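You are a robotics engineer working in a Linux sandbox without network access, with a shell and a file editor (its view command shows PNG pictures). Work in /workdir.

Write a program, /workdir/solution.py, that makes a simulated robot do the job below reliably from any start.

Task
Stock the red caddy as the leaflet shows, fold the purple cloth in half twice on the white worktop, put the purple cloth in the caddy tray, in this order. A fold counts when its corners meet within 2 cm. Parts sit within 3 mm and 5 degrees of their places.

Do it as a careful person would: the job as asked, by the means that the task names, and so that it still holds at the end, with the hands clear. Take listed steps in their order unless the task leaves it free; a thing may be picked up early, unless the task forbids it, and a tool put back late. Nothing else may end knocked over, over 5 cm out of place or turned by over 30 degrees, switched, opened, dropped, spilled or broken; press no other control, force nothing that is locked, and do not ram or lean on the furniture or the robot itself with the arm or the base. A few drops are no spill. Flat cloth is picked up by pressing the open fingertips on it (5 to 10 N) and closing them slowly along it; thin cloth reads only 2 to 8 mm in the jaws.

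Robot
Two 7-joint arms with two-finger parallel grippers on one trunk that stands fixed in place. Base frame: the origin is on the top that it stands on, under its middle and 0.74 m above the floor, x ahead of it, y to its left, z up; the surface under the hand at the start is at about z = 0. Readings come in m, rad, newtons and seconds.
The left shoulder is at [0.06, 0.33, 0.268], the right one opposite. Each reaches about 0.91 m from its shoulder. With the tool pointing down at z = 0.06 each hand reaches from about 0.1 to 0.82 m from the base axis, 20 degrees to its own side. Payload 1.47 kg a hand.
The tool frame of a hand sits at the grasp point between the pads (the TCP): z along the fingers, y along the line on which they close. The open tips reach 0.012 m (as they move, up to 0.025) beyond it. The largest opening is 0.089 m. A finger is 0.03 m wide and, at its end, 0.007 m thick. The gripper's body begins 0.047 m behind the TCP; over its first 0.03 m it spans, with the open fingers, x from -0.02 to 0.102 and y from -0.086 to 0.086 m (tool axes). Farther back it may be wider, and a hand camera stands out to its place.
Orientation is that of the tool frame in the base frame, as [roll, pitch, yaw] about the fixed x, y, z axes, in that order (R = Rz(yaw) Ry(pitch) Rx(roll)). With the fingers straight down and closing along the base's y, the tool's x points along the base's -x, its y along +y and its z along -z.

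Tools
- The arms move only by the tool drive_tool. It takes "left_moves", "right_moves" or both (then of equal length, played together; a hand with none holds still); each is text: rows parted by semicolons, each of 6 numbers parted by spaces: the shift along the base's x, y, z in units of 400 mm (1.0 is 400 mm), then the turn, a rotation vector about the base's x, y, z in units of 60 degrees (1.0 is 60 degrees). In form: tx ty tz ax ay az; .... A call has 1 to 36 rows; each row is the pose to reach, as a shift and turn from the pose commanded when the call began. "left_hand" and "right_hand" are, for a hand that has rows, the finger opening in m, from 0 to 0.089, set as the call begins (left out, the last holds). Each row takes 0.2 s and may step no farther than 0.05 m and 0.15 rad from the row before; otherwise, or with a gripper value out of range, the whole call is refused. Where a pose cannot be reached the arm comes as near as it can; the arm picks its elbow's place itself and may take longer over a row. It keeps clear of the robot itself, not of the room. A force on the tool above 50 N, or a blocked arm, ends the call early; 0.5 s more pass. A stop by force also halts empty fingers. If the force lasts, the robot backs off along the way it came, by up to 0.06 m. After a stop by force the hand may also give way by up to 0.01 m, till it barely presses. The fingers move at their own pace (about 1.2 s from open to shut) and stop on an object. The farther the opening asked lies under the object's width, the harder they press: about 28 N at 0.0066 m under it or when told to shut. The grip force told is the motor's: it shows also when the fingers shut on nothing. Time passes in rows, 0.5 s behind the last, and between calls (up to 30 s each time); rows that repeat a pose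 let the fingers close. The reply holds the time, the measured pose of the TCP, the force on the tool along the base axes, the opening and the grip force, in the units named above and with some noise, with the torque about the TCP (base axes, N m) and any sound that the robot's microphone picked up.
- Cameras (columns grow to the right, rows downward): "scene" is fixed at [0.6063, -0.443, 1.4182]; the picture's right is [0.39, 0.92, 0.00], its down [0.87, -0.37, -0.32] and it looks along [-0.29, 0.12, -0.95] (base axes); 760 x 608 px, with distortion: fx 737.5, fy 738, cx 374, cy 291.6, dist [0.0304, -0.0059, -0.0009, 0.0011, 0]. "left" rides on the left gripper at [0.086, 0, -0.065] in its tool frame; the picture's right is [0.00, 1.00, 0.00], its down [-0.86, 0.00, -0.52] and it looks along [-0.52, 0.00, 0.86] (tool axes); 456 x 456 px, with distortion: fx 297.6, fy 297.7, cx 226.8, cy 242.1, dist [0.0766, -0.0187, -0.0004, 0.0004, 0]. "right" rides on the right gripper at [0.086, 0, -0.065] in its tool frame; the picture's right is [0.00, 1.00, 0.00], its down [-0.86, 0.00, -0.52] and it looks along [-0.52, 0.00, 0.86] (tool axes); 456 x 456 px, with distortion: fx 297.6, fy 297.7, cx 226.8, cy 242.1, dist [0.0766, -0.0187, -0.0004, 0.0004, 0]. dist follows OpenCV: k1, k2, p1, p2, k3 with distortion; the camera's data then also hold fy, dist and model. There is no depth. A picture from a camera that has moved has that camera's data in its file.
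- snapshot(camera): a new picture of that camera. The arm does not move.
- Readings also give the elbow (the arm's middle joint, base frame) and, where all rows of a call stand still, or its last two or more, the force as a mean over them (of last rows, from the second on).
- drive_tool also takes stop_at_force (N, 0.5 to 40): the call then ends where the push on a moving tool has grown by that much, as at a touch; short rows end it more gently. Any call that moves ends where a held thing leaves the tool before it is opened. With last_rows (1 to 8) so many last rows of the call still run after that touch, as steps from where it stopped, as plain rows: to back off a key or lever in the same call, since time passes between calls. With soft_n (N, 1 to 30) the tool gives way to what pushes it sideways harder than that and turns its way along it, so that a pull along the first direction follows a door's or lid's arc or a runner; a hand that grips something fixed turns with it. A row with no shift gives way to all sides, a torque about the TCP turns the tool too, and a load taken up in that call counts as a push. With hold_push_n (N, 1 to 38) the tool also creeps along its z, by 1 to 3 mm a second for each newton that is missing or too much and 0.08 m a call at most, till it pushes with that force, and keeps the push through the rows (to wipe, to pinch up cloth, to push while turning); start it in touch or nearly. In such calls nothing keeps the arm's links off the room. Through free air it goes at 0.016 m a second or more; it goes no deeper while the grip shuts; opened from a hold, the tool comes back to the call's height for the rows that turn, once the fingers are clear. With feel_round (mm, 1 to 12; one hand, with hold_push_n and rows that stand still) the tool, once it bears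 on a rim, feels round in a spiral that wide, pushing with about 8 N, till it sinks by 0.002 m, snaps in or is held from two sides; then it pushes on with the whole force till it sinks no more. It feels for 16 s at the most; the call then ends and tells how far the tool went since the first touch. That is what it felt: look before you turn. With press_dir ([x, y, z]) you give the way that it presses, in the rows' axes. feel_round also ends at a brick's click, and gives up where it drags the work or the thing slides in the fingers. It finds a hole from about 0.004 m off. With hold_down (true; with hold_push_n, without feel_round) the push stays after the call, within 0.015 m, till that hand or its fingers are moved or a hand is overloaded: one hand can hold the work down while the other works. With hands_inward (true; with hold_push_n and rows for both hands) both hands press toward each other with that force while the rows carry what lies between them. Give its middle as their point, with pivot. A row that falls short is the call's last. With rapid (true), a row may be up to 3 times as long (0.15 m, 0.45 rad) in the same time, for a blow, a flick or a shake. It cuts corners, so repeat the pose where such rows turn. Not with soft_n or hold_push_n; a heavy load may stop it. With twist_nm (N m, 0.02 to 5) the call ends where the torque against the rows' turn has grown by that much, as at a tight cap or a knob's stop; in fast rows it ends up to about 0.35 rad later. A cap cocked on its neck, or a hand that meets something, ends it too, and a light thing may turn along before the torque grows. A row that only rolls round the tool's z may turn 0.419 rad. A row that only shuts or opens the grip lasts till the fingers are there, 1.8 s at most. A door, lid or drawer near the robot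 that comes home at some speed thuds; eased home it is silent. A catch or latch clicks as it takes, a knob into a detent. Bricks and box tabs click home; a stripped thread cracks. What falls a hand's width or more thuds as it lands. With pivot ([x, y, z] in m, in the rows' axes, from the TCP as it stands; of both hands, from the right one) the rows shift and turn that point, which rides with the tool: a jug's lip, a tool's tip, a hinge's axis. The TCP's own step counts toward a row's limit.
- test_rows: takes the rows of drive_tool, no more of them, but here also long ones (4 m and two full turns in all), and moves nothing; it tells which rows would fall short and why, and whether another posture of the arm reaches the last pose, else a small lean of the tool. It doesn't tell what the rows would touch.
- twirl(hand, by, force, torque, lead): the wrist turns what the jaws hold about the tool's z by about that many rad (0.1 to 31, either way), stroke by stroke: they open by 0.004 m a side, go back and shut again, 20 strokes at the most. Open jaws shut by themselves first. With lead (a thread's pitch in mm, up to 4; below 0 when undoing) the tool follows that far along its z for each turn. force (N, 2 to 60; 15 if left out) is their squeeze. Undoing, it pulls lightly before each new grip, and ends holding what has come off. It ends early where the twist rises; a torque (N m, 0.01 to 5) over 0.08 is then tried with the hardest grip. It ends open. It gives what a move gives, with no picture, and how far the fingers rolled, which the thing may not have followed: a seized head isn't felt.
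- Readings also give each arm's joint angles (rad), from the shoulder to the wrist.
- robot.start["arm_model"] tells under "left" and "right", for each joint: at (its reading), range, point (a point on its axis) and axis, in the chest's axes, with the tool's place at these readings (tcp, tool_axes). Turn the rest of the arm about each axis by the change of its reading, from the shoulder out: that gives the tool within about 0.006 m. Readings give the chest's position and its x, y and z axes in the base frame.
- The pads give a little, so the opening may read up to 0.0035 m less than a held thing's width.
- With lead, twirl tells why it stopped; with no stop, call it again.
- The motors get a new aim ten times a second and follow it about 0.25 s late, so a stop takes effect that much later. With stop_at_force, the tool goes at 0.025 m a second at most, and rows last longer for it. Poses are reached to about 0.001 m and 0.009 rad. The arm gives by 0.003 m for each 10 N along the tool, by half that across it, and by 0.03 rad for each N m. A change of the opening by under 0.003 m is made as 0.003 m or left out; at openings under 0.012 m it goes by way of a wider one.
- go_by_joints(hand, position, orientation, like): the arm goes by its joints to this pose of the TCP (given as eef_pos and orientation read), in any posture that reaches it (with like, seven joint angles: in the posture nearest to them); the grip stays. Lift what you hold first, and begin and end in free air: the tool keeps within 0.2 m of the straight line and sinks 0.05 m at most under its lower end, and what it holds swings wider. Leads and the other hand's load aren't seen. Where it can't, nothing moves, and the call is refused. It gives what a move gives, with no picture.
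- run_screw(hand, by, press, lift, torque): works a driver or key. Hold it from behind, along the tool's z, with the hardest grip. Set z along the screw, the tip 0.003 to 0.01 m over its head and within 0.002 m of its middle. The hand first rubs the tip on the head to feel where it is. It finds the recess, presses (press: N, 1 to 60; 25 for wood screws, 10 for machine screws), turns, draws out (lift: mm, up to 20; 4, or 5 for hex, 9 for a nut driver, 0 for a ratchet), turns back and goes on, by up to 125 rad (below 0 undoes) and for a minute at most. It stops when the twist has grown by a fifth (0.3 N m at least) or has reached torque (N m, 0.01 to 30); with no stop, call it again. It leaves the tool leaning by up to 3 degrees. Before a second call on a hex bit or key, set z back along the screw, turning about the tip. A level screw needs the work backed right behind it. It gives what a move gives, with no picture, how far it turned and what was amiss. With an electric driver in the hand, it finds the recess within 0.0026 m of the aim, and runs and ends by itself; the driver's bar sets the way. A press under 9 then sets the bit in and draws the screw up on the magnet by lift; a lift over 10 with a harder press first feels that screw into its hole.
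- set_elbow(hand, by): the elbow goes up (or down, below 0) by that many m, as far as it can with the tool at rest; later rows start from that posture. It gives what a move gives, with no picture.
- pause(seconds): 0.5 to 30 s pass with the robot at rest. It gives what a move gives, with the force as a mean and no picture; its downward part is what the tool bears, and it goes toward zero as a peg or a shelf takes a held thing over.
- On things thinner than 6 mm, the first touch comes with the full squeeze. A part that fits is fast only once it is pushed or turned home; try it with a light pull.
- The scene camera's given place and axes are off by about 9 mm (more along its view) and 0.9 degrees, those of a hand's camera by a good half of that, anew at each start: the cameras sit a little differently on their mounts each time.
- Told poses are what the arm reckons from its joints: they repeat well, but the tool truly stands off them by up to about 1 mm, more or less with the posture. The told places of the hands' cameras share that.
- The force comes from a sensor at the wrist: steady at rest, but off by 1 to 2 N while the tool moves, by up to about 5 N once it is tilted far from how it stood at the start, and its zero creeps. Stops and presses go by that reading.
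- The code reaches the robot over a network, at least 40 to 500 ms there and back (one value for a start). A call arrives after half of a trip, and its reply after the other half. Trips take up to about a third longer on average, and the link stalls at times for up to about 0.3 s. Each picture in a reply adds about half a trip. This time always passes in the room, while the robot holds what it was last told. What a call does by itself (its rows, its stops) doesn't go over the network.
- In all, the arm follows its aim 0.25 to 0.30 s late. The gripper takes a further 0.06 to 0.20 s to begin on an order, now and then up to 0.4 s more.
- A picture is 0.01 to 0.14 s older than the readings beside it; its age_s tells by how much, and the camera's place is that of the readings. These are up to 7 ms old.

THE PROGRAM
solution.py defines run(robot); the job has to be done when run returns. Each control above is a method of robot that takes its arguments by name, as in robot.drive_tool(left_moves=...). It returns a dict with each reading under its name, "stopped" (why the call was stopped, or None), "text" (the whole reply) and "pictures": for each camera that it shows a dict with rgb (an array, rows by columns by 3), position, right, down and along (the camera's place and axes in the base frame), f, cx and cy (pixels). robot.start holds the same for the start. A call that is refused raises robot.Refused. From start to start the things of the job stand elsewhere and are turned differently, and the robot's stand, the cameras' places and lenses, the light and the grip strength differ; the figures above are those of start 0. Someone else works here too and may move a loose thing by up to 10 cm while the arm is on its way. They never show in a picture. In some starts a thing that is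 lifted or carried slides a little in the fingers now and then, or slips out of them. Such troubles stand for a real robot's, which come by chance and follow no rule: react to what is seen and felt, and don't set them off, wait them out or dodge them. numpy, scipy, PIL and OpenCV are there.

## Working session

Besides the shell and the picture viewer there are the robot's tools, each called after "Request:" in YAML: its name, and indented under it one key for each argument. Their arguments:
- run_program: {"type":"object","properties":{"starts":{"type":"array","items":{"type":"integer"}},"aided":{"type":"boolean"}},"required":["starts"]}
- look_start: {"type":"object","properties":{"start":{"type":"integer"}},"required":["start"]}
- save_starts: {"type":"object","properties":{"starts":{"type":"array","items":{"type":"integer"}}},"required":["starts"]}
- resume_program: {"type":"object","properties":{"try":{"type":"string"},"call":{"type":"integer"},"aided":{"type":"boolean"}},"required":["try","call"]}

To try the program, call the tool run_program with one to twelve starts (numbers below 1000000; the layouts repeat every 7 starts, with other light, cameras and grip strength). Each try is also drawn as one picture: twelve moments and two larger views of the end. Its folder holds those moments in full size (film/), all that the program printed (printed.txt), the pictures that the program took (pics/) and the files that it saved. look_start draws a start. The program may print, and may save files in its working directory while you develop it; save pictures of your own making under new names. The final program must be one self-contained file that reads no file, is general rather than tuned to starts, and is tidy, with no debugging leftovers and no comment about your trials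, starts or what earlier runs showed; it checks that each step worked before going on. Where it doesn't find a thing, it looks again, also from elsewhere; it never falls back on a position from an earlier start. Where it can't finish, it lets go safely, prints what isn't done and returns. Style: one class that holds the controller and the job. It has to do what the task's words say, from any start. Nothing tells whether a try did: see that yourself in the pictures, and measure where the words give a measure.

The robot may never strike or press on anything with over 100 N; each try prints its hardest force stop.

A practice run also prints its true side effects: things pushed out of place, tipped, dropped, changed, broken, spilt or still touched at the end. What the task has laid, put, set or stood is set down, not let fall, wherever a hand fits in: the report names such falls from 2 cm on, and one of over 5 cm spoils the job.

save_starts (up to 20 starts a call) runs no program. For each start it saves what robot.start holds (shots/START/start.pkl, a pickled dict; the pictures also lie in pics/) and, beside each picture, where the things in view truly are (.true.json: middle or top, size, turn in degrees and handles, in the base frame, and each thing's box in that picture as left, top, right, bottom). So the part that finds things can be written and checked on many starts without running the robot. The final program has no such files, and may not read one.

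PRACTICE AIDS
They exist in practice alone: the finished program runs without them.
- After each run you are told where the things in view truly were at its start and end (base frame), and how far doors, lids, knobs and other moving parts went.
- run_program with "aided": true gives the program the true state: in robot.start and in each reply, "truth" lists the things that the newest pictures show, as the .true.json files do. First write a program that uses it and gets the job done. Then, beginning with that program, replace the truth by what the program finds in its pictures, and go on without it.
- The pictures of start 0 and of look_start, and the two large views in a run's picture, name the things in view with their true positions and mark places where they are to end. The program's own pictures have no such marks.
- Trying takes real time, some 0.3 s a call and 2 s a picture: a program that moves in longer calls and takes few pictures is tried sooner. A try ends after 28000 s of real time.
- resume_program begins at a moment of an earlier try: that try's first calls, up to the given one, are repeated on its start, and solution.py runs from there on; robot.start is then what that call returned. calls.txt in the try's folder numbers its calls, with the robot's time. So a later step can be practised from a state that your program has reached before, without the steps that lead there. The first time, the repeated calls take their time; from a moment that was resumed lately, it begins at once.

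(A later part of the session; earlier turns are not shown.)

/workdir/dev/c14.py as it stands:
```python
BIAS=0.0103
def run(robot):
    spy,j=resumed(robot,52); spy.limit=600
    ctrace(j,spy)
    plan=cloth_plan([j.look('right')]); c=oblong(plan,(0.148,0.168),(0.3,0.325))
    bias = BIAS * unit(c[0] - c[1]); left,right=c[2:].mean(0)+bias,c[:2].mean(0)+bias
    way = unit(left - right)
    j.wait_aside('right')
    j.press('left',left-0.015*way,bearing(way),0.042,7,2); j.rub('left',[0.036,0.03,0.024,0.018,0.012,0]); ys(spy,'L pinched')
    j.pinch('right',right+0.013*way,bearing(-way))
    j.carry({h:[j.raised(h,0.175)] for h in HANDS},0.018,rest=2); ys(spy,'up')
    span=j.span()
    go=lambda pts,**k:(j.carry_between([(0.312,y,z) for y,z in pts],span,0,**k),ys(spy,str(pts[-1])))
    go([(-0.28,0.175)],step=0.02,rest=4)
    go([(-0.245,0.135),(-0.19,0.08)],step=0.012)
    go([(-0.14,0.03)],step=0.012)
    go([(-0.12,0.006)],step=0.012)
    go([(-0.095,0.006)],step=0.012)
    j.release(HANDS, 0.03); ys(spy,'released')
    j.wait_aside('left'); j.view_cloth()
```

View /workdir/v/a.png

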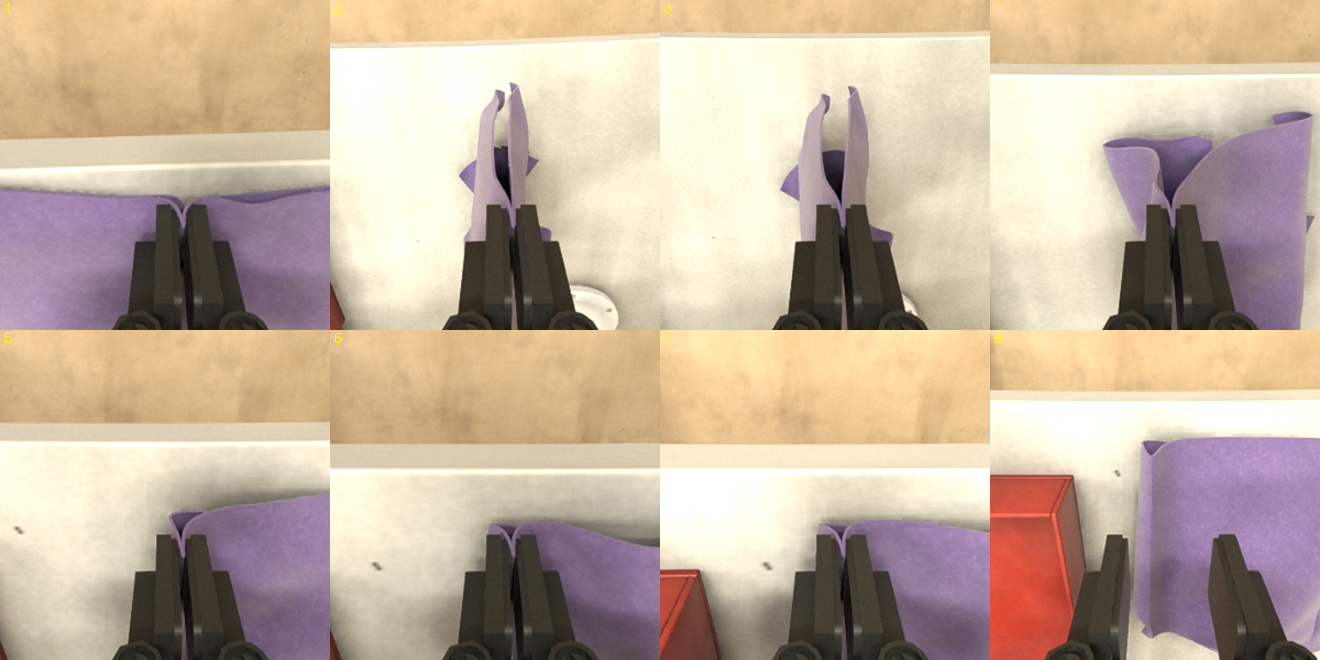

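```bash
cd /workdir && wc -l src/*.py dev/cl.py dev/c14.py && cat src/40_cloth.py
```

```text
  205 src/00_head.py
  375 src/10_vision.py
   92 src/15_cloth_vision.py
  159 src/20_motion.py
  452 src/30_stock.py
  337 src/40_cloth.py
   22 src/90_run.py
  108 dev/cl.py
   20 dev/c14.py
 1770 total

    # ------------------------------------------------------------ holding the cloth

    def fingers_at(self, hand, point, yaw, opening=0.0):
        """The pose with the fingertips at a point: upright, but leaning out where the arm's own column is near."""
        out = at_height(point, 0.0) - self.base(hand)
        lean = np.interp(np.linalg.norm(out) + 0.2 * point[2], (0.12, 0.2, 0.204), (23, 7, 0))
        return tipped(np.array(point, float), tool(yaw, lean, bearing(out)), opening)

    def fingertips(self, hand):
        position, axes = self.pose(hand)
        return position + axes[:, 2] * tip_reach(self.opening(hand))

    def raised(self, hand, by):
        return self.fingertips(hand) + UP * by, yaw_of(self.aim[hand][1])

    def span(self):
        return np.linalg.norm(self.fingertips("left") - self.fingertips("right"))

    def holds(self, hand):
        return 0.0007 < self.opening(hand) < 0.02

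    def wait_aside(self, hand):
        """Takes an empty hand up and out of the other's way."""
        way = 10.0 if hand == "left" else -55.0
        position = self.around(hand, way, 0.42, 0.3)
        if not self.arrived(hand, position):
            self.shift(hand, UP * max(0.16 - self.aim[hand][0][2], 0.0))
            self.swing(hand, position, tool(way))

    def fits(self, hand, position, axes):
        """Whether the arm reaches a pose, with room for the hand and with the wrist free to turn outward."""
        roll = wrap(yaw_of(axes) - bearing(position - self.base(hand))) * (1 if hand == "left" else -1)
        posts = self.obstacles() + TALL
        if hand == "left" and np.linalg.norm((position - self.base("right"))[:2]) < 0.19:
            return False
        if hand == "right" and self.holds("left"):
            other, other_axes = self.pose("left")
            posts += [(*(other + ahead * other_axes[:, 0])[:2], radius, 1.0) for ahead, radius in ((0, 0.075), (0.09, 0.04))]
        return (-85 < roll < 165 and self.posture(hand, position, axes)[1] < 0.015
                and clearance(hand_points(0.04) @ axes.T + position, posts) > 0.003)

    def hover(self, hand, position, axes, jaws):
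        """Brings an empty hand to a pose, from above."""
        start, start_axes = self.aim[hand]
        if np.linalg.norm(position - start) > 0.12 or np.linalg.norm(turn_between(start_axes, axes)) > 0.8:
            self.shift(hand, UP * max(0.13 - start[2], 0.0))
            if not self.swing(hand, at_height(position, max(position[2], 0.13)), axes):
                raise Trouble(f"the {hand} hand can't get over the cloth")
        above = at_height(position, max(position[2], self.aim[hand][0][2])), axes
        if self.move(hand, above, above, (position, axes), jaws=jaws, step=0.035, rest=1) \
                or not self.arrived(hand, position, 0.006):
            raise Trouble(f"the {hand} hand can't get down to the cloth")

    def press(self, hand, point, yaw, opening, push, rows):
        """Presses the fingertips on the cloth."""
        self.hover(hand, *self.fingers_at(hand, at_height(point, 0.014), yaw, opening), opening)
        self.shift(hand, -UP * 0.026, step=0.005, stop_at_force=4)
        self.shift(hand, np.zeros(3), rest=rows, hold_push_n=push)

    def rub(self, hand, widths):
        """Takes the pressing fingertips along the cloth through these openings."""
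        for width in widths:
            self.shift(hand, np.zeros(3), jaws=width, rest=0 if width else 5, hold_push_n=7)

    def pinch(self, hand, point, yaw, opening=0.04):
        """Presses the open fingertips on the cloth and closes them along it; returns whether they caught it."""
        self.press(hand, point, yaw, opening, 7, 2)
        self.rub(hand, [0.0])
        return self.holds(hand)

    def pinch_ridge(self, hand, point, yaw, thinnest, thickest):
        """Slowly draws flat cloth up into a ridge; one of the wrong thickness is smoothed out and drawn anew."""
        widths = np.arange(0.054, 0.011, -0.006)
        self.press(hand, point, yaw, widths[0], 7, 2)
        for attempt in range(3):
            self.rub(hand, [*(widths[::-1] if attempt else ()), *widths[1:], 0.0])
            if thinnest < self.opening(hand) < thickest:
                break
        if not self.holds(hand):
            raise Trouble("the cloth's edge could not be pinched")

    def through(self, hand, places):
        """Tool poses through places (fingertips, yaw), with others between them so that the wrist doesn't wind up."""
        poses = []
        for (start, start_yaw), (end, yaw) in zip([self.raised(hand, 0.0)] + places, places):
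            before, after = (bearing(np.subtract(point, self.base(hand))) for point in (start, end))
            turned = wrap(yaw - after) - wrap(start_yaw - before) + wrap(after - before)
            poses += [self.fingers_at(hand, np.add(start, end) / 2, start_yaw + turned / 2),
                      self.fingers_at(hand, end, yaw)]
        return poses

    def carry(self, ways, step=0.02, rest=1):
        """Takes the fingertips that hold the cloth through places (point, yaw), the hands together."""
        poses = {hand: self.through(hand, places) for hand, places in ways.items()}
        if self.drive(poses, step=step, rest=rest) or not all(self.holds(hand) for hand in ways):
            raise Trouble("the cloth slipped out of a hand")
        if not all(self.arrived(hand, way[-1][0], 0.01) for hand, way in poses.items()):
            raise Trouble("the hands could not carry the cloth all the way")

    def carry_between(self, middles, span, yaw=90, **options):
        """Carries the cloth between both hands, `span` apart and facing outward, the left one toward `yaw`."""
        half = heading(yaw) * span / 2
        self.carry({"left": [(middle + half, yaw) for middle in middles],
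                    "right": [(middle - half, yaw + 180) for middle in middles]}, **options)

    def release(self, hands, opening=0.04, brush=(0.0, 0.0, 0.0)):
        """Opens the fingers, moves them by `brush` and takes them straight up."""
        self.drive({hand: [self.aim[hand]] for hand in hands}, jaws=dict.fromkeys(hands, opening))
        self.drive({hand: [(self.aim[hand][0] + brush + UP * up, self.aim[hand][1]) for up in (0.0, 0.08)]
                    for hand in hands}, step=0.02)

    # ------------------------------------------------------------ spreading the cloth

    def view_cloth(self, expected=-0.24):
        """The cloth from above, through the right hand's camera, from as many places along y as it takes."""
        views = []
        for y in sorted((-0.24, -0.42, -0.05, 0.1, -0.65), key=lambda y: abs(y - expected)):
            self.shift("right", UP * max(0.13 - self.aim["right"][0][2], 0.0), jaws=JAWS_OPEN)
            if self.swing("right", np.array([0.3, y, 0.27]), tool(0, -8)):
                views.append(self.look("right"))
                plan = cloth_plan(views)
                if plan is not None and (self.holds("left") or np.mean(plan.hidden) < 0.1):
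                    return plan
        return cloth_plan(views) if views else None

    def way_in(self, hand, point, yaw):
        """`yaw` or its opposite, whichever lets the hand pinch upright at a point; None if neither does."""
        ways = (yaw, yaw + 180) if point[0] < WORKTOP[1][0] - 0.02 else ()
        return next((way for way in ways if self.fits(hand, *tipped(point, tool(way)))), None)

    def best_tip(self, plan, hand):
        """The tip that a hand gets at and that is most like a corner: the trailing one, or one next to the held one."""
        def cost(tip):
            off = tip.shares - CORNER_SHARES
            total = np.maximum(off, -off / 2) @ (0.5, 1.0, 0.5)
            if hand == "left":
                total += 9 * (tip.at[1] > -0.075) - self.trailing * (tip.at[1] + 0.2)
            elif self.holds("left"):
                apart = np.linalg.norm((tip.at - self.fingertips("left"))[:2])
                total += np.interp(apart, (0.305, 0.33), (0, 0.5)) + self.trailing * (0.5 * apart + (tip.at[0] < 0.25))
            return total + sum(0.1 * nearness(np.linalg.norm(tip.at - at), 0.02) for at in self.tried)

        for tip in sorted(tips_of(plan) if plan else [], key=cost):
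            if cost(tip) < 2 and self.way_in(hand, tip.at - 0.02 * tip.out, bearing(tip.out)) is not None:
                self.tried.append(tip.at)
                return tip
        return None

    def take_tip(self, hand, seen):
        """Looks at a tip from straight above and pinches it."""
        if seen is None:
            raise Trouble(f"the {hand} hand gets at no tip of the cloth")
        self.trailing = False
        for side in bearing(seen.out) + np.array([0, 45, -45, 90, -90, 135, -135, 180]):
            over = at_height(seen.at + 0.015 * heading(side), 0.16) - tool(side) @ CAMERA_AT, tool(side)
            if self.fits(hand, *over):
                self.hover(hand, *over, 0.06)
                break
        plan = cloth_plan([self.look(hand)])
        tips = [tip for tip in (tips_of(plan) if plan else []) if np.linalg.norm(tip.at - seen.at) < 0.035]
        if not tips:
            raise Trouble("the cloth is not where it was")
        tip = min(tips, key=lambda tip: tip.shares[:2].sum() + 3 * np.linalg.norm(tip.at - seen.at))
        for depth in (0.009, 0.014):
            point, yaw, opening = bite_of(plan, tip, depth)
            way = self.way_in(hand, point, yaw)
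            if way is not None and self.pinch(hand, point, way, opening):
                return
            self.release([hand], opening)
        raise Trouble("the cloth could not be pinched")

    def lay_alone(self, hand):
        """Lets the cloth hang from one hand and lays it along the worktop, so that its lowest corner trails."""
        point, yaw = self.raised(hand, max(0.2 - self.fingertips(hand)[2], 0.0))
        roll = np.clip(wrap(yaw - bearing(point - self.base(hand))), -60, 60)
        end = -0.57 if hand == "right" else -0.32
        way = [(np.array([0.31, y, z]), bearing((0.31, y, 0.0) - self.base(hand)) + roll)
               for y, z in ((-0.11, 0.45), (-0.11 + (end + 0.11) * 0.8, 0.1), (end, 0.012))]
        self.carry({hand: [(point, yaw), way[0]]}, 0.03, rest=6)
        self.carry({hand: way[1:]}, 0.02)
        self.release([hand])
        self.trailing = True

    def stretch(self):
        """Lifts the cloth in both hands and draws them apart till it is taut; returns their distance."""
        def tension():
            return (self.state["right_ft_force"][1] - self.state["left_ft_force"][1]) / 2

        span = min(self.span() - 0.005, 0.255)
        self.carry({hand: [self.raised(hand, 0.05)] for hand in HANDS}, rest=0)
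        self.carry_between([(0.3, -0.1 - span / 2, 0.34)], span, step=0.025, rest=5)
        slack = tension()
        while span < 0.385 and tension() < slack + 0.7:
            span += 0.006
            self.carry_between([(0.3, -0.1 - span / 2, 0.34)], span, rest=2)
        return span - 0.008

    def lay_out(self, span):
        """Lays the cloth down toward the worktop's edge and a little over it, if it proves to hang by one whole side."""
        if not 0.25 < span < 0.305:
            return False
        y = -0.083 - span / 2
        self.carry_between([(0.3, y, 0.33), (0.18, y, 0.33)], span, step=0.03, rest=6)
        self.carry_between([(0.185, y, 0.28), (0.25, y, 0.21), (0.33, y, 0.12)], span, step=0.018)
        laid = plan_grid((0.195, y - 0.13), (0.24, y + 0.13), 0.005, 0.002)
        if purple_share([self.look(hand) for hand in HANDS], laid) < 0.95:
            return False
        self.carry_between([(0.41, y, 0.045), (0.475, y, 0.008)], span, rest=2)
        self.release(HANDS)
        return True

    def lay_back(self, span):
        """Lays the cloth down toward the robot, so that its free corners trail; the right hand lets go."""
        y = -0.1 - span / 2
        self.carry_between([(0.33, y, 0.34), (0.39, y, 0.34)], span, step=0.03, rest=6)
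        self.carry_between([(0.2, y, 0.15), (0.195, y, 0.03)], span, step=0.018)
        self.release(["right"])
        self.trailing = True

    def spread(self, plan):
        """Gets two neighbouring corners into the hands and lays the cloth out flat by them."""
        tip = self.best_tip(plan, "left")
        if tip is None or not (self.trailing or tip.shares[1] < 0.31):
            self.take_tip("right", self.best_tip(plan, "right"))
            return self.lay_alone("right")
        self.wait_aside("right")
        self.take_tip("left", tip)
        self.carry({"left": [self.raised("left", 0.03), ((0.35, -0.12, 0.05), 10)]}, 0.015)
        for last in (False, True):
            self.take_tip("right", self.best_tip(self.view_cloth(), "right"))
            span = self.stretch()
            if self.lay_out(span):
                return None
            if last or span > 0.37:
                break
            self.lay_back(span)
        raise Trouble("the cloth does not hang by one side")

    # ------------------------------------------------------------ folding the cloth

    def flatten(self, corners):
        """Presses the curl out of the spread cloth's two near corners."""
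        for hand, corner, inward in (("right", corners[0], 45), ("left", corners[1], -45)):
            self.press(hand, corner + 0.016 * heading(inward), 0 if hand == "right" else 45, 0.0, 8, 10)
            self.release([hand], 0.0)
            self.wait_aside(hand)

    def lift_by_midline(self, left, right, layers):
        """Pinches the cloth at both ends of a line, open edges first, and lifts it till its halves hang together."""
        way = unit(left - right)
        self.wait_aside("right")
        self.pinch_ridge("left", left - 0.013 * way, bearing(way), *((0.0035, 0.0065) if layers > 1 else (0.001, 0.02)))
        self.pinch_ridge("right", right + 0.013 * way, bearing(-way), 0.001, 0.02)
        self.carry({hand: [self.raised(hand, 0.16)] for hand in HANDS}, 0.018, rest=2)
        return self.span()

    def fold_first(self, corners):
        """Lifts the spread cloth by its middle and draws it back onto the worktop over the edge."""
        half = np.linalg.norm(corners[1] - corners[0]) / 2 + 0.002
        span = self.lift_by_midline(corners[1] + half * unit(corners[2] - corners[1]),
                                    corners[0] + half * unit(corners[3] - corners[0]), 1)
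        self.carry_between([(0.435, -0.235, 0.16), (0.435, -0.235, 0.095)], span, rest=2)
        self.carry_between([(0.39, -0.235, 0.055), (0.33, -0.235, 0.022), (0.256, -0.235, 0.005)],
                           span, step=0.012, rest=2)
        self.release(HANDS, 0.03, (-0.025, 0.0, 0.01))

    def fold_second(self, corners):
        """Lifts the strip by its middle and lays it down with the new crease toward the caddy."""
        bias = 0.004 * unit(corners[0] - corners[1])
        span = self.lift_by_midline(corners[2:].mean(0) + bias, corners[:2].mean(0) + bias, 2)
        self.carry_between([(0.316, -0.28, 0.16)], span, 0, rest=4)
        self.carry_between([(0.316, -0.25, 0.12), (0.313, -0.2, 0.07), (0.31, -0.145, 0.022), (0.308, -0.11, 0.006)],
                           span, 0, step=0.012, rest=2)
        self.release(HANDS, 0.03, (0.0, 0.025, 0.01))

    def stow(self, corners):
        """Draws the folded cloth by its crease over the caddy's wall into the tray."""
        way = unit(corners[1] + corners[2] - corners[0] - corners[3])
        point = corners[1:3].mean(0) - 0.005 * way
        if not self.pinch("right", point, bearing(way) - 90):
            raise Trouble("the folded cloth could not be pinched")
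        self.carry({"right": [(on_caddy(self.caddy, *place), self.caddy[2] + yaw) for place, yaw in (
            ((0.165, -0.17, 0.087), 10), ((0.145, -0.11, 0.092), 10), ((0.145, -0.04, 0.057), 0),
            ((0.148, 0.03, 0.027), 0), ((0.148, 0.085, 0.011), 0))]}, step=0.012, rest=2)
        self.release(["right"], 0.035)

    def in_tray(self, corners):
        across_row, along_row, _ = np.transpose((corners - at_height(self.caddy, 0.0)) @ tool(self.caddy[2]))
        return np.all((across_row > TRAY[0]) & (across_row < TRAY[1]) & (np.abs(along_row) < TRAY[3]))

    def put_down(self):
        """After a mishap: lays what the hands still hold of the cloth on the worktop."""
        self.drive({hand: [self.aim[hand]] for hand in HANDS}, rest=3)
        holding = [hand for hand in HANDS if self.holds(hand)][-1:]
        for hand in HANDS:
            if hand not in holding:
                self.release([hand])
                self.wait_aside(hand)
        for hand in holding:
            try:
                self.lay_alone(hand)
            except Trouble:
                self.shift(hand, -UP * max(self.fingertips(hand)[2] - 0.06, 0.0), step=0.02)
                self.release([hand])

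    def fold_and_stow(self):
        """Looks at the cloth and takes the next step that its shape calls for, till it lies folded in the tray."""
        done, self.tried = 0, []
        for _ in range(30):
            self.wait_aside("left")
            plan = self.view_cloth(0.1 if done == 3 else -0.24)
            if plan is None:
                raise Trouble("the cloth was not found")
            sheet = oblong(plan, (0.19, 0.25), (0.3, 0.325))
            strip = oblong(plan, (0.145, 0.168), (0.3, 0.325)) if done == 1 else None
            square = oblong(plan, (0.145, 0.17), (0.135, 0.165)) if done >= 2 else None
            if square is not None and self.in_tray(square):
                return
            try:
                if square is not None:
                    self.stow(square)
                    done = 3
                elif strip is not None:
                    self.fold_second(strip)
                    done = 2
                elif sheet is not None:
                    self.flatten(sheet)
                    self.fold_first(sheet)
                    done = 1
                else:
                    done = 0
                    self.spread(plan)
            except Trouble as trouble:
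                print(f"Trying again: {trouble}")
                self.put_down()
        raise Trouble("the cloth could not be folded and laid in the tray")
```

```bash
cd /workdir && cat src/00_head.py src/20_motion.py src/90_run.py && cat mk.sh mkc.sh mkf.sh
```

```text
"""Stocks the caddy, folds the cloth in half twice and lays it in the caddy's tray."""
from types import SimpleNamespace

import cv2
import numpy as np
from scipy import ndimage
from scipy.optimize import least_squares
from scipy.sparse import coo_matrix, csgraph
from scipy.spatial.distance import cdist
from scipy.spatial.transform import Rotation

HANDS = ("left", "right")
UP = np.array([0.0, 0.0, 1.0])

# The kit in the leaflet's order. `profile` is a part's outline as (radius, height) from foot to top, `lines`
# the circles that show on it, `paint` its colours as (colour, from, to), `grip` its width in the jaws, `depth`
# how far under its top it is taken, `seat` its socket's place along the caddy's row, `ring` that socket's rim.
CAN = dict(profile=[(0.024, 0.0), (0.026, 0.0018), (0.026, 0.098), (0.025, 0.102), (0.025, 0.130), (0.021, 0.134)],
           lines=[(0.026, 0.0958), (0.026, 0.0995), (0.025, 0.102)], grip=0.052, depth=0.024, ring=0.029)
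PARTS = [
    SimpleNamespace(name="cleaner can", paint=[("blue", 0.0, 0.094), ("blue", 0.1, 0.13)], seat=-0.0985, **CAN),
    SimpleNamespace(name="dye can", paint=[("red", 0.0, 0.094), ("red", 0.1, 0.13)], seat=-0.0375, **CAN),
    SimpleNamespace(name="developer can", paint=[("white", 0.0, 0.094), ("white", 0.1, 0.13)], seat=0.0615, **CAN),
    SimpleNamespace(name="lamp", paint=[("yellow", 0.0, 0.068), ("black", 0.076, 0.104)], seat=0.012,
                    profile=[(0.0138, 0.0), (0.0138, 0.077), (0.017, 0.077), (0.017, 0.101), (0.014, 0.104)],
                    lines=[(0.017, 0.077)], grip=0.034, depth=0.009, ring=0.017),
    SimpleNamespace(name="crayon", paint=[("green", 0.0, 0.068), ("white", 0.072, 0.086)], seat=0.1095,
                    profile=[(0.012, 0.0), (0.012, 0.0675), (0.009, 0.071), (0.008, 0.071), (0.008, 0.082), (0.004, 0.086)],
                    lines=[(0.008, 0.071)], grip=0.024, depth=0.005, ring=0.015),
]
HUES = {"red": (-22, 16, 0.35), "yellow": (28, 64, 0.45), "green": (85, 170, 0.25),
        "blue": (190, 236, 0.3), "purple": (243, 305, 0.16)}    # from hue, to hue, least saturation
RIM_Z = 0.0415          # the sockets' rims, above the worktop
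FLOOR_Z = 0.004         # the floor of the sockets and of the tray
CLOTH = 0.31            # the cloth's side
CORNER_SHARES = np.array([0.33, 0.27, 0.26])    # how much of small discs round a flat corner is cloth
HEAP_Z = 0.062          # the crumpled cloth is no higher than this
TRAY = (0.039, 0.257, -0.130, 0.130)    # the tray in the caddy's own axes, from the middle of the row
# Upright posts (x, y, radius, top) that the hand keeps off: the mast's bracket, and what stands taller.
BRACKET = (0.045, 0.0, 0.03, 0.104)
TALL = [(-0.005, 0.0, 0.03, 1.0), (0.06, 0.33, 0.055, 1.0), (0.06, -0.33, 0.055, 1.0)] + [
    (-0.14, y, 0.06, 0.3) for y in np.arange(-0.45, 0.0, 0.05)]
WORKTOP = ((-0.15, -0.885), (0.407, 0.405))     # the part of the robot's worktop that the hands get at
JAWS_OPEN = 0.089
GIVE = 0.0003           # how far the arm gives along the tool, for each newton
CAMERA_AT = np.array([0.086, 0.0, -0.065])                                       # in the tool frame
CAMERA_AXES = np.array([[0, 1, 0], [-0.8556, 0, -0.5177], [-0.5177, 0, 0.8556]])  # right, down, along


class Trouble(Exception):
    """A step did not work out."""


# ---------------------------------------------------------------- geometry

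def unit(v):
    v = np.asarray(v, float)
    return v / np.maximum(np.linalg.norm(v, axis=-1, keepdims=True), 1e-12)


def heading(degrees):
    return np.array([np.cos(np.radians(degrees)), np.sin(np.radians(degrees)), 0.0])


def bearing(v):
    return float(np.degrees(np.arctan2(v[1], v[0])))


def wrap(degrees):
    return (degrees + 180.0) % 360.0 - 180.0


def yaw_of(axes):
    """The way that the tool's camera side faces, whatever its lean."""
    return bearing(np.cross(axes[:, 1], -UP))


def at_height(p, z):
    return np.array([p[0], p[1], z], float)


def turn(vector):
    return Rotation.from_rotvec(vector).as_matrix()


def turn_between(axes, target):
    return Rotation.from_matrix(target @ axes.T).as_rotvec()


def tool(yaw, lean=0.0, toward=None):
    """Fingers down with the camera's side toward `yaw`, the wrist leaning toward `toward` (degrees)."""
    upright = np.column_stack([heading(yaw), heading(yaw - 90.0), -UP])
    return turn(np.radians(lean) * heading((yaw if toward is None else toward) + 90.0)) @ upright


def aimed(eye, target, side):
    """The tool pose that has its camera at `eye`, looking at `target`, the picture's top toward `side`."""
    along = unit(np.asarray(target, float) - eye)
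    right = unit(np.cross(along, heading(side)))
    axes = Rotation.from_matrix(np.column_stack([right, np.cross(along, right), along]) @ CAMERA_AXES).as_matrix()
    return eye - axes @ CAMERA_AT, axes


def tip_reach(opening):
    """How far the fingertips stand beyond the grasp point."""
    return 0.025 - 0.013 * (opening / JAWS_OPEN) ** 2.3


def tipped(point, axes, opening=0.0):
    """The tool pose that has the fingertips' lowest edge at a point."""
    return point - axes @ (0.015 * np.clip(-axes[2, 0] / 0.1, -1, 1), 0.0, tip_reach(opening)), axes


def hand_boxes(opening):
    """The hand as boxes (low corner, high corner) in the tool frame; the first six are the fingers."""
    half, tip = opening / 2, tip_reach(opening)
    finger = [((-0.016, half, tip - 0.02), (0.016, half + 0.009, tip)),
              ((-0.016, half, tip - 0.044), (0.016, half + 0.014, tip - 0.02)),
              ((-0.018, half, -0.06), (0.018, half + 0.04, tip - 0.044))]
    other = [((a[0], -b[1], a[2]), (b[0], -a[1], b[2])) for a, b in finger]
    body = [((-0.025, -0.052, -0.17), (0.036, 0.052, -0.047)),
            ((-0.06, -0.03, -0.12), (-0.025, 0.03, -0.085)),
            ((0.036, -0.02, -0.12), (0.112, 0.02, -0.062))]
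    return np.array(finger + other + body)


def hand_points(opening):
    """Points spread through the hand, in the tool frame."""
    points = []
    for low, high in hand_boxes(opening):
        ticks = [np.linspace(a, b, int((b - a) / step) + 2) for a, b, step in zip(low, high, (0.006, 0.006, 0.015))]
        points.append(np.stack(np.meshgrid(*ticks), -1).reshape(-1, 3))
    return np.vstack(points)


def clearance(points, posts):
    """The least distance, up to 2 cm, from the points to upright posts (x, y, radius, top)."""
    posts = np.reshape(posts, (-1, 4))
    gaps = [0.02]
    for top in np.unique(posts[:, 3]):
        low, some = points[points[:, 2] < top + 0.02], posts[posts[:, 3] == top]
        gaps.append(np.maximum(cdist(low[:, :2], some[:, :2]) - some[:, 2], low[:, 2:] - top).min(initial=0.02))
    return min(gaps)


def nearness(distance, within):
    """1 at no distance, falling smoothly to 0 at `within`."""
    return np.clip(1 - distance / within, 0.0, None) ** 2


def cheapest_way(grid, cost, start, goal):
    """A smooth line over a grid of places, from start to goal, along which the cost sums up least."""
    places, index = grid.reshape(-1, 3), np.arange(cost.size).reshape(cost.shape)
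    pairs = [(index[1:], index[:-1]), (index[:, 1:], index[:, :-1]),
             (index[1:, 1:], index[:-1, :-1]), (index[1:, :-1], index[:-1, 1:])]
    one, other = (np.concatenate([pair[k].ravel() for pair in pairs]) for k in (0, 1))
    weights = np.linalg.norm(places[one] - places[other], axis=1) * (cost.flat[one] + cost.flat[other])
    first, last = (np.linalg.norm((places - end)[:, :2], axis=1).argmin() for end in (start, goal))
    toward = csgraph.dijkstra(coo_matrix((weights, (one, other)), (cost.size, cost.size)), False, last, True)[1]
    cells = [first]
    while cells[-1] != last:
        cells.append(toward[cells[-1]])
    return np.vstack([start, ndimage.gaussian_filter1d(places[cells], 2, axis=0, mode="nearest")[2:-2], goal])


def height_of(part):
    return part.profile[-1][1]


def radius_at(part, height):
    radii, heights = np.transpose(part.profile)
    return np.interp(height, heights, radii, left=0.0, right=0.0)


def above_rim(part):
    """What shows of a seated part, as a part of its own that stands on the rim."""
    cut = RIM_Z - FLOOR_Z
    return SimpleNamespace(
        profile=[(radius_at(part, cut), 0.0)] + [(radius, z - cut) for radius, z in part.profile if z > cut],
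        lines=[(radius, z - cut) for radius, z in part.lines],
        paint=[(colour, max(low - cut, 0.0), high - cut) for colour, low, high in part.paint])


def posts_of(part, foot, axis=UP):
    """Upright posts that together cover a part."""
    if axis[2] > 0.98:
        return [(foot[0], foot[1], radius, foot[2] + top) for radius, top in part.profile[1:]]
    middles = foot + np.outer(np.linspace(0.1, 0.9, 6) * height_of(part), axis)
    return [(x, y, part.grip * 0.6, z + part.grip / 2) for x, y, z in middles]


def part_points(part, foot, axis):
    """Points round a part's foot and top."""
    first = unit(np.cross(axis, UP if abs(axis[2]) < 0.7 else heading(0)))
    angles = np.radians(np.arange(0, 360, 30))[:, None]
    circle = part.grip / 2 * (np.cos(angles) * first + np.sin(angles) * np.cross(axis, first))
    return np.vstack([foot + share * height_of(part) * axis + circle for share in (0.0, 0.5, 1.0)])


def on_caddy(caddy, across, along, z):
    """A point given in the caddy's own axes; `caddy` is (x, y, yaw) of the middle of its row."""
    return at_height(caddy, z) + np.multiply.outer(across, heading(caddy[2])) \
        + np.multiply.outer(along, heading(caddy[2] + 90.0))


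class Job:
    """Drives the two arms through the whole job."""

    def __init__(self, robot):
        self.robot = robot
        self.state = robot.start
        self.arms = robot.start["arm_model"]
        self.chest = np.array(robot.start["chest position"], float)
        self.aim = {hand: self.pose(hand) for hand in HANDS}
        self.mount = {hand: np.zeros(6) for hand in HANDS}
        self.caddy = None
        self.white = {hand: np.full(3, 200.0) for hand in HANDS}
        self.loose = {}
        self.held = None
        self.tried = []
        self.heap = []
        self.stocked = []
        self.trailing = False

    # ------------------------------------------------------------ the arms

    def pose(self, hand):
        return (np.array(self.state[hand + "_eef_pos"], float),
                Rotation.from_euler("xyz", self.state[hand + "_orientation"]).as_matrix())

    def opening(self, hand):
        return self.state[hand + "_width"]

    def base(self, hand):
        return at_height(self.chest + self.arms[hand]["point"][0], 0.0)

    def around(self, hand, degrees, radius, z):
        return at_height(self.base(hand) + radius * heading(degrees), z)

    def chain(self, hand, angles):
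        """The tool's pose and every joint's point and axis at these joint angles."""
        arm = self.arms[hand]
        axes, shift, points, lines = np.eye(3), np.zeros(3), [], []
        for point, axis, change in zip(arm["point"], unit(arm["axis"]), np.subtract(angles, arm["at"])):
            points.append(axes @ (self.chest + point) + shift)
            lines.append(axes @ axis)
            step = turn(lines[-1] * change)
            axes, shift = step @ axes, step @ (shift - points[-1]) + points[-1]
        return (axes @ (self.chest + arm["tcp"]) + shift, axes @ np.transpose(arm["tool_axes"]),
                np.array(points), np.array(lines))

    def posture(self, hand, position, axes):
        """Joint angles with the elbow up for a tool pose, and how far they miss it."""
        limits = np.array(self.arms[hand]["range"])
        sign = np.sign(self.arms[hand]["axis"][0][2])
        way = bearing(position - 0.247 * axes[:, 2] - self.base(hand))
        roll = wrap(way - yaw_of(axes))
        angles = np.array([np.radians(way) * sign, -0.3, 0.0, 2.0, 0.0, 1.4, np.radians(roll) * sign])
        for _ in range(60):
            now, now_axes, points, lines = self.chain(hand, angles)
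            miss = np.r_[position - now, 0.3 * turn_between(now_axes, axes), -0.3 * angles[2]]
            if np.linalg.norm(miss) < 3e-4:
                break
            slope = np.vstack([np.cross(lines, now - points).T, 0.3 * lines.T, 0.3 * np.eye(7)[2]])
            step = np.linalg.solve(slope.T @ slope + 1e-4 * np.eye(7), slope.T @ miss)
            angles = np.clip(angles + step * min(1.0, 0.5 / np.abs(step).max()), limits[:, 0], limits[:, 1])
        return angles, float(np.linalg.norm(miss))

    def rows_text(self, hand, poses):
        start, start_axes = self.aim[hand]
        rows, before = [], np.zeros(3)
        for position, axes in poses:
            vector = turn_between(start_axes, axes)
            before = min(vector, vector - 2 * np.pi * unit(vector), key=lambda v: np.linalg.norm(v - before))
            rows.append(" ".join(f"{v:.5f}" for v in np.r_[(position - start) / 0.4, before / np.radians(60)]))
        return "; ".join(rows)

    def reaches(self, hand, *poses):
        reply = self.robot.test_rows(**{hand + "_moves": self.rows_text(hand, poses)})
        return "short" not in reply["text"]

    def drive(self, ways, step=0.045, jaws=None, rest=0, **options):
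        """Takes each hand through its poses, together; returns why the motion was stopped, if it was."""
        rows = {hand: [self.aim[hand]] for hand in ways}
        for goals in zip(*ways.values()):
            legs = {}
            for hand, (position, axes) in zip(ways, goals):
                start, start_axes = rows[hand][-1]
                legs[hand] = (start, position - start, start_axes, turn_between(start_axes, axes))
            count = max(1, *(int(np.ceil(max(np.linalg.norm(shift) / step, np.linalg.norm(vector) / 0.14)))
                             for _, shift, _, vector in legs.values()))
            for hand, (start, shift, start_axes, vector) in legs.items():
                rows[hand] += [(start + shift * s, turn(vector * s) @ start_axes)
                               for s in np.arange(1, count + 1) / count]
        rows = {hand: poses[1:] + poses[-1:] * rest for hand, poses in rows.items()}
        for first in range(0, len(next(iter(rows.values()))), 36):
            call = {hand + "_moves": self.rows_text(hand, poses[first:first + 36]) for hand, poses in rows.items()}
            call.update({hand + "_hand": float(width) for hand, width in (jaws or {}).items()})
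            self.state = self.robot.drive_tool(**call, **options)
            astray = "out of reach" in self.state["text"] or self.state["stopped"]
            for hand, poses in rows.items():
                self.aim[hand] = poses[first:first + 36][-1]
                if astray or "hold_push_n" in options or not self.arrived(hand, self.aim[hand][0], 0.008):
                    position, axes = self.pose(hand)
                    give = 0.0 if astray else GIVE * self.state[hand + "_ft_force"][2]
                    self.aim[hand] = position - UP * give, axes
            if astray:
                break
        return self.state["stopped"]

    def move(self, hand, *poses, jaws=None, **options):
        return self.drive({hand: poses}, jaws=None if jaws is None else {hand: jaws}, **options)

    def shift(self, hand, by, **options):
        return self.move(hand, (self.aim[hand][0] + by, self.aim[hand][1]), **options)

    def set_jaws(self, hand, width):
        return self.move(hand, self.aim[hand], jaws=width)

    def arrived(self, hand, position, within=0.004):
        return np.linalg.norm(self.pose(hand)[0] - position) < within

    def swing(self, hand, position, axes):
        """Goes by the joints, through free air, into the elbow-up posture for this pose."""
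        like = self.posture(hand, position, axes)[0]
        try:
            self.state = self.robot.go_by_joints(
                hand=hand, position=position.tolist(), like=like.tolist(),
                orientation=Rotation.from_matrix(axes).as_euler("xyz").tolist())
        except self.robot.Refused:
            return False
        there = not self.state["stopped"] and self.arrived(hand, position)
        self.aim[hand] = (position, axes) if there else self.pose(hand)
        return there

    def along(self, hand, line, axes, step):
        """Even poses along a line, seen from above, that come to `axes` without winding up the wrist."""
        start, start_axes = self.aim[hand]
        rolls = [wrap(yaw_of(a) - bearing(p - self.base(hand))) for p, a in ((start, start_axes), (line[-1], axes))]
        leans = [turn_between(tool(0), turn(-np.radians(yaw_of(a)) * UP) @ a) for a in (start_axes, axes)]
        covered = np.r_[0.0, np.cumsum(np.linalg.norm(np.diff(line[:, :2], axis=0), axis=1) + 1e-6)]
        count = int(max(covered[-1] / step, abs(rolls[1] - rolls[0]) / 7, np.linalg.norm(leans[1] - leans[0]) / 0.12))
        poses = []
        for s in np.arange(1, count + 1) / (count + 1):
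            position = np.array([np.interp(s * covered[-1], covered, line[:, 0]),
                                 np.interp(s * covered[-1], covered, line[:, 1]), np.interp(s, (0, 1), line[[0, -1], 2])])
            yaw = bearing(position - self.base(hand)) + np.interp(s, (0, 1), rolls)
            poses.append((position, turn(np.radians(yaw) * UP) @ turn(leans[0] + s * (leans[1] - leans[0])) @ tool(0)))
        return poses + [(line[-1], axes)]

    def park(self, hand):
        """Turns an arm straight out to its own side, where it is least in the other's way."""
        way = 90.0 if hand == "left" else -90.0
        return self.swing(hand, self.around(hand, way, 0.52, 0.32), tool(way))

    def look(self, hand):
        """A new picture from a hand's camera, with the camera's corrected place."""
        picture = self.robot.snapshot(camera=hand)["pictures"][hand]
        return view_of(picture, self.mount[hand], self.opening(hand), self.white[hand])

    def look_from(self, hand, eye, target, side):
        """A view from this place, or None if the arm can't get its camera there."""
        return self.look(hand) if self.swing(hand, *aimed(np.array(eye, float), target, side)) else None


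    # ------------------------------------------------------------ the job

    def prepare(self):
        for hand, other in zip(HANDS, HANDS[::-1]):
            self.park(other)
            self.calibrate(hand)

    def run(self):
        steps = [(self.prepare, "find the caddy"), (self.stock, "stock the caddy"),
                 (self.fold_and_stow, "fold the cloth twice and put it in the tray")]
        for done, (step, _) in enumerate(steps):
            try:
                step()
            except (Trouble, self.robot.Refused) as trouble:
                print(f"Giving up: {trouble}. Not done: {'; '.join(words for _, words in steps[done:])}.")
                return
        print("Done: the caddy is stocked, and the folded cloth lies in its tray.")


def run(robot):
    Job(robot).run()
#!/bin/bash
cat "$@" > /workdir/solution.py
#!/bin/bash
cd /workdir; ./mk.sh src/00_head.py src/10_vision.py $(ls src/15_*.py 2>/dev/null) src/20_motion.py src/30_stock.py $(ls src/40_*.py 2>/dev/null) dev/model.py dev/cals.py dev/dbg.py dev/cl.py "$@"; python3 -c "import solution"
#!/bin/bash
cd /workdir; ./mk.sh src/*.py dev/model.py dev/cals.py dev/dbg.py dev/cl.py "$@"; python3 -c "import solution"
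```

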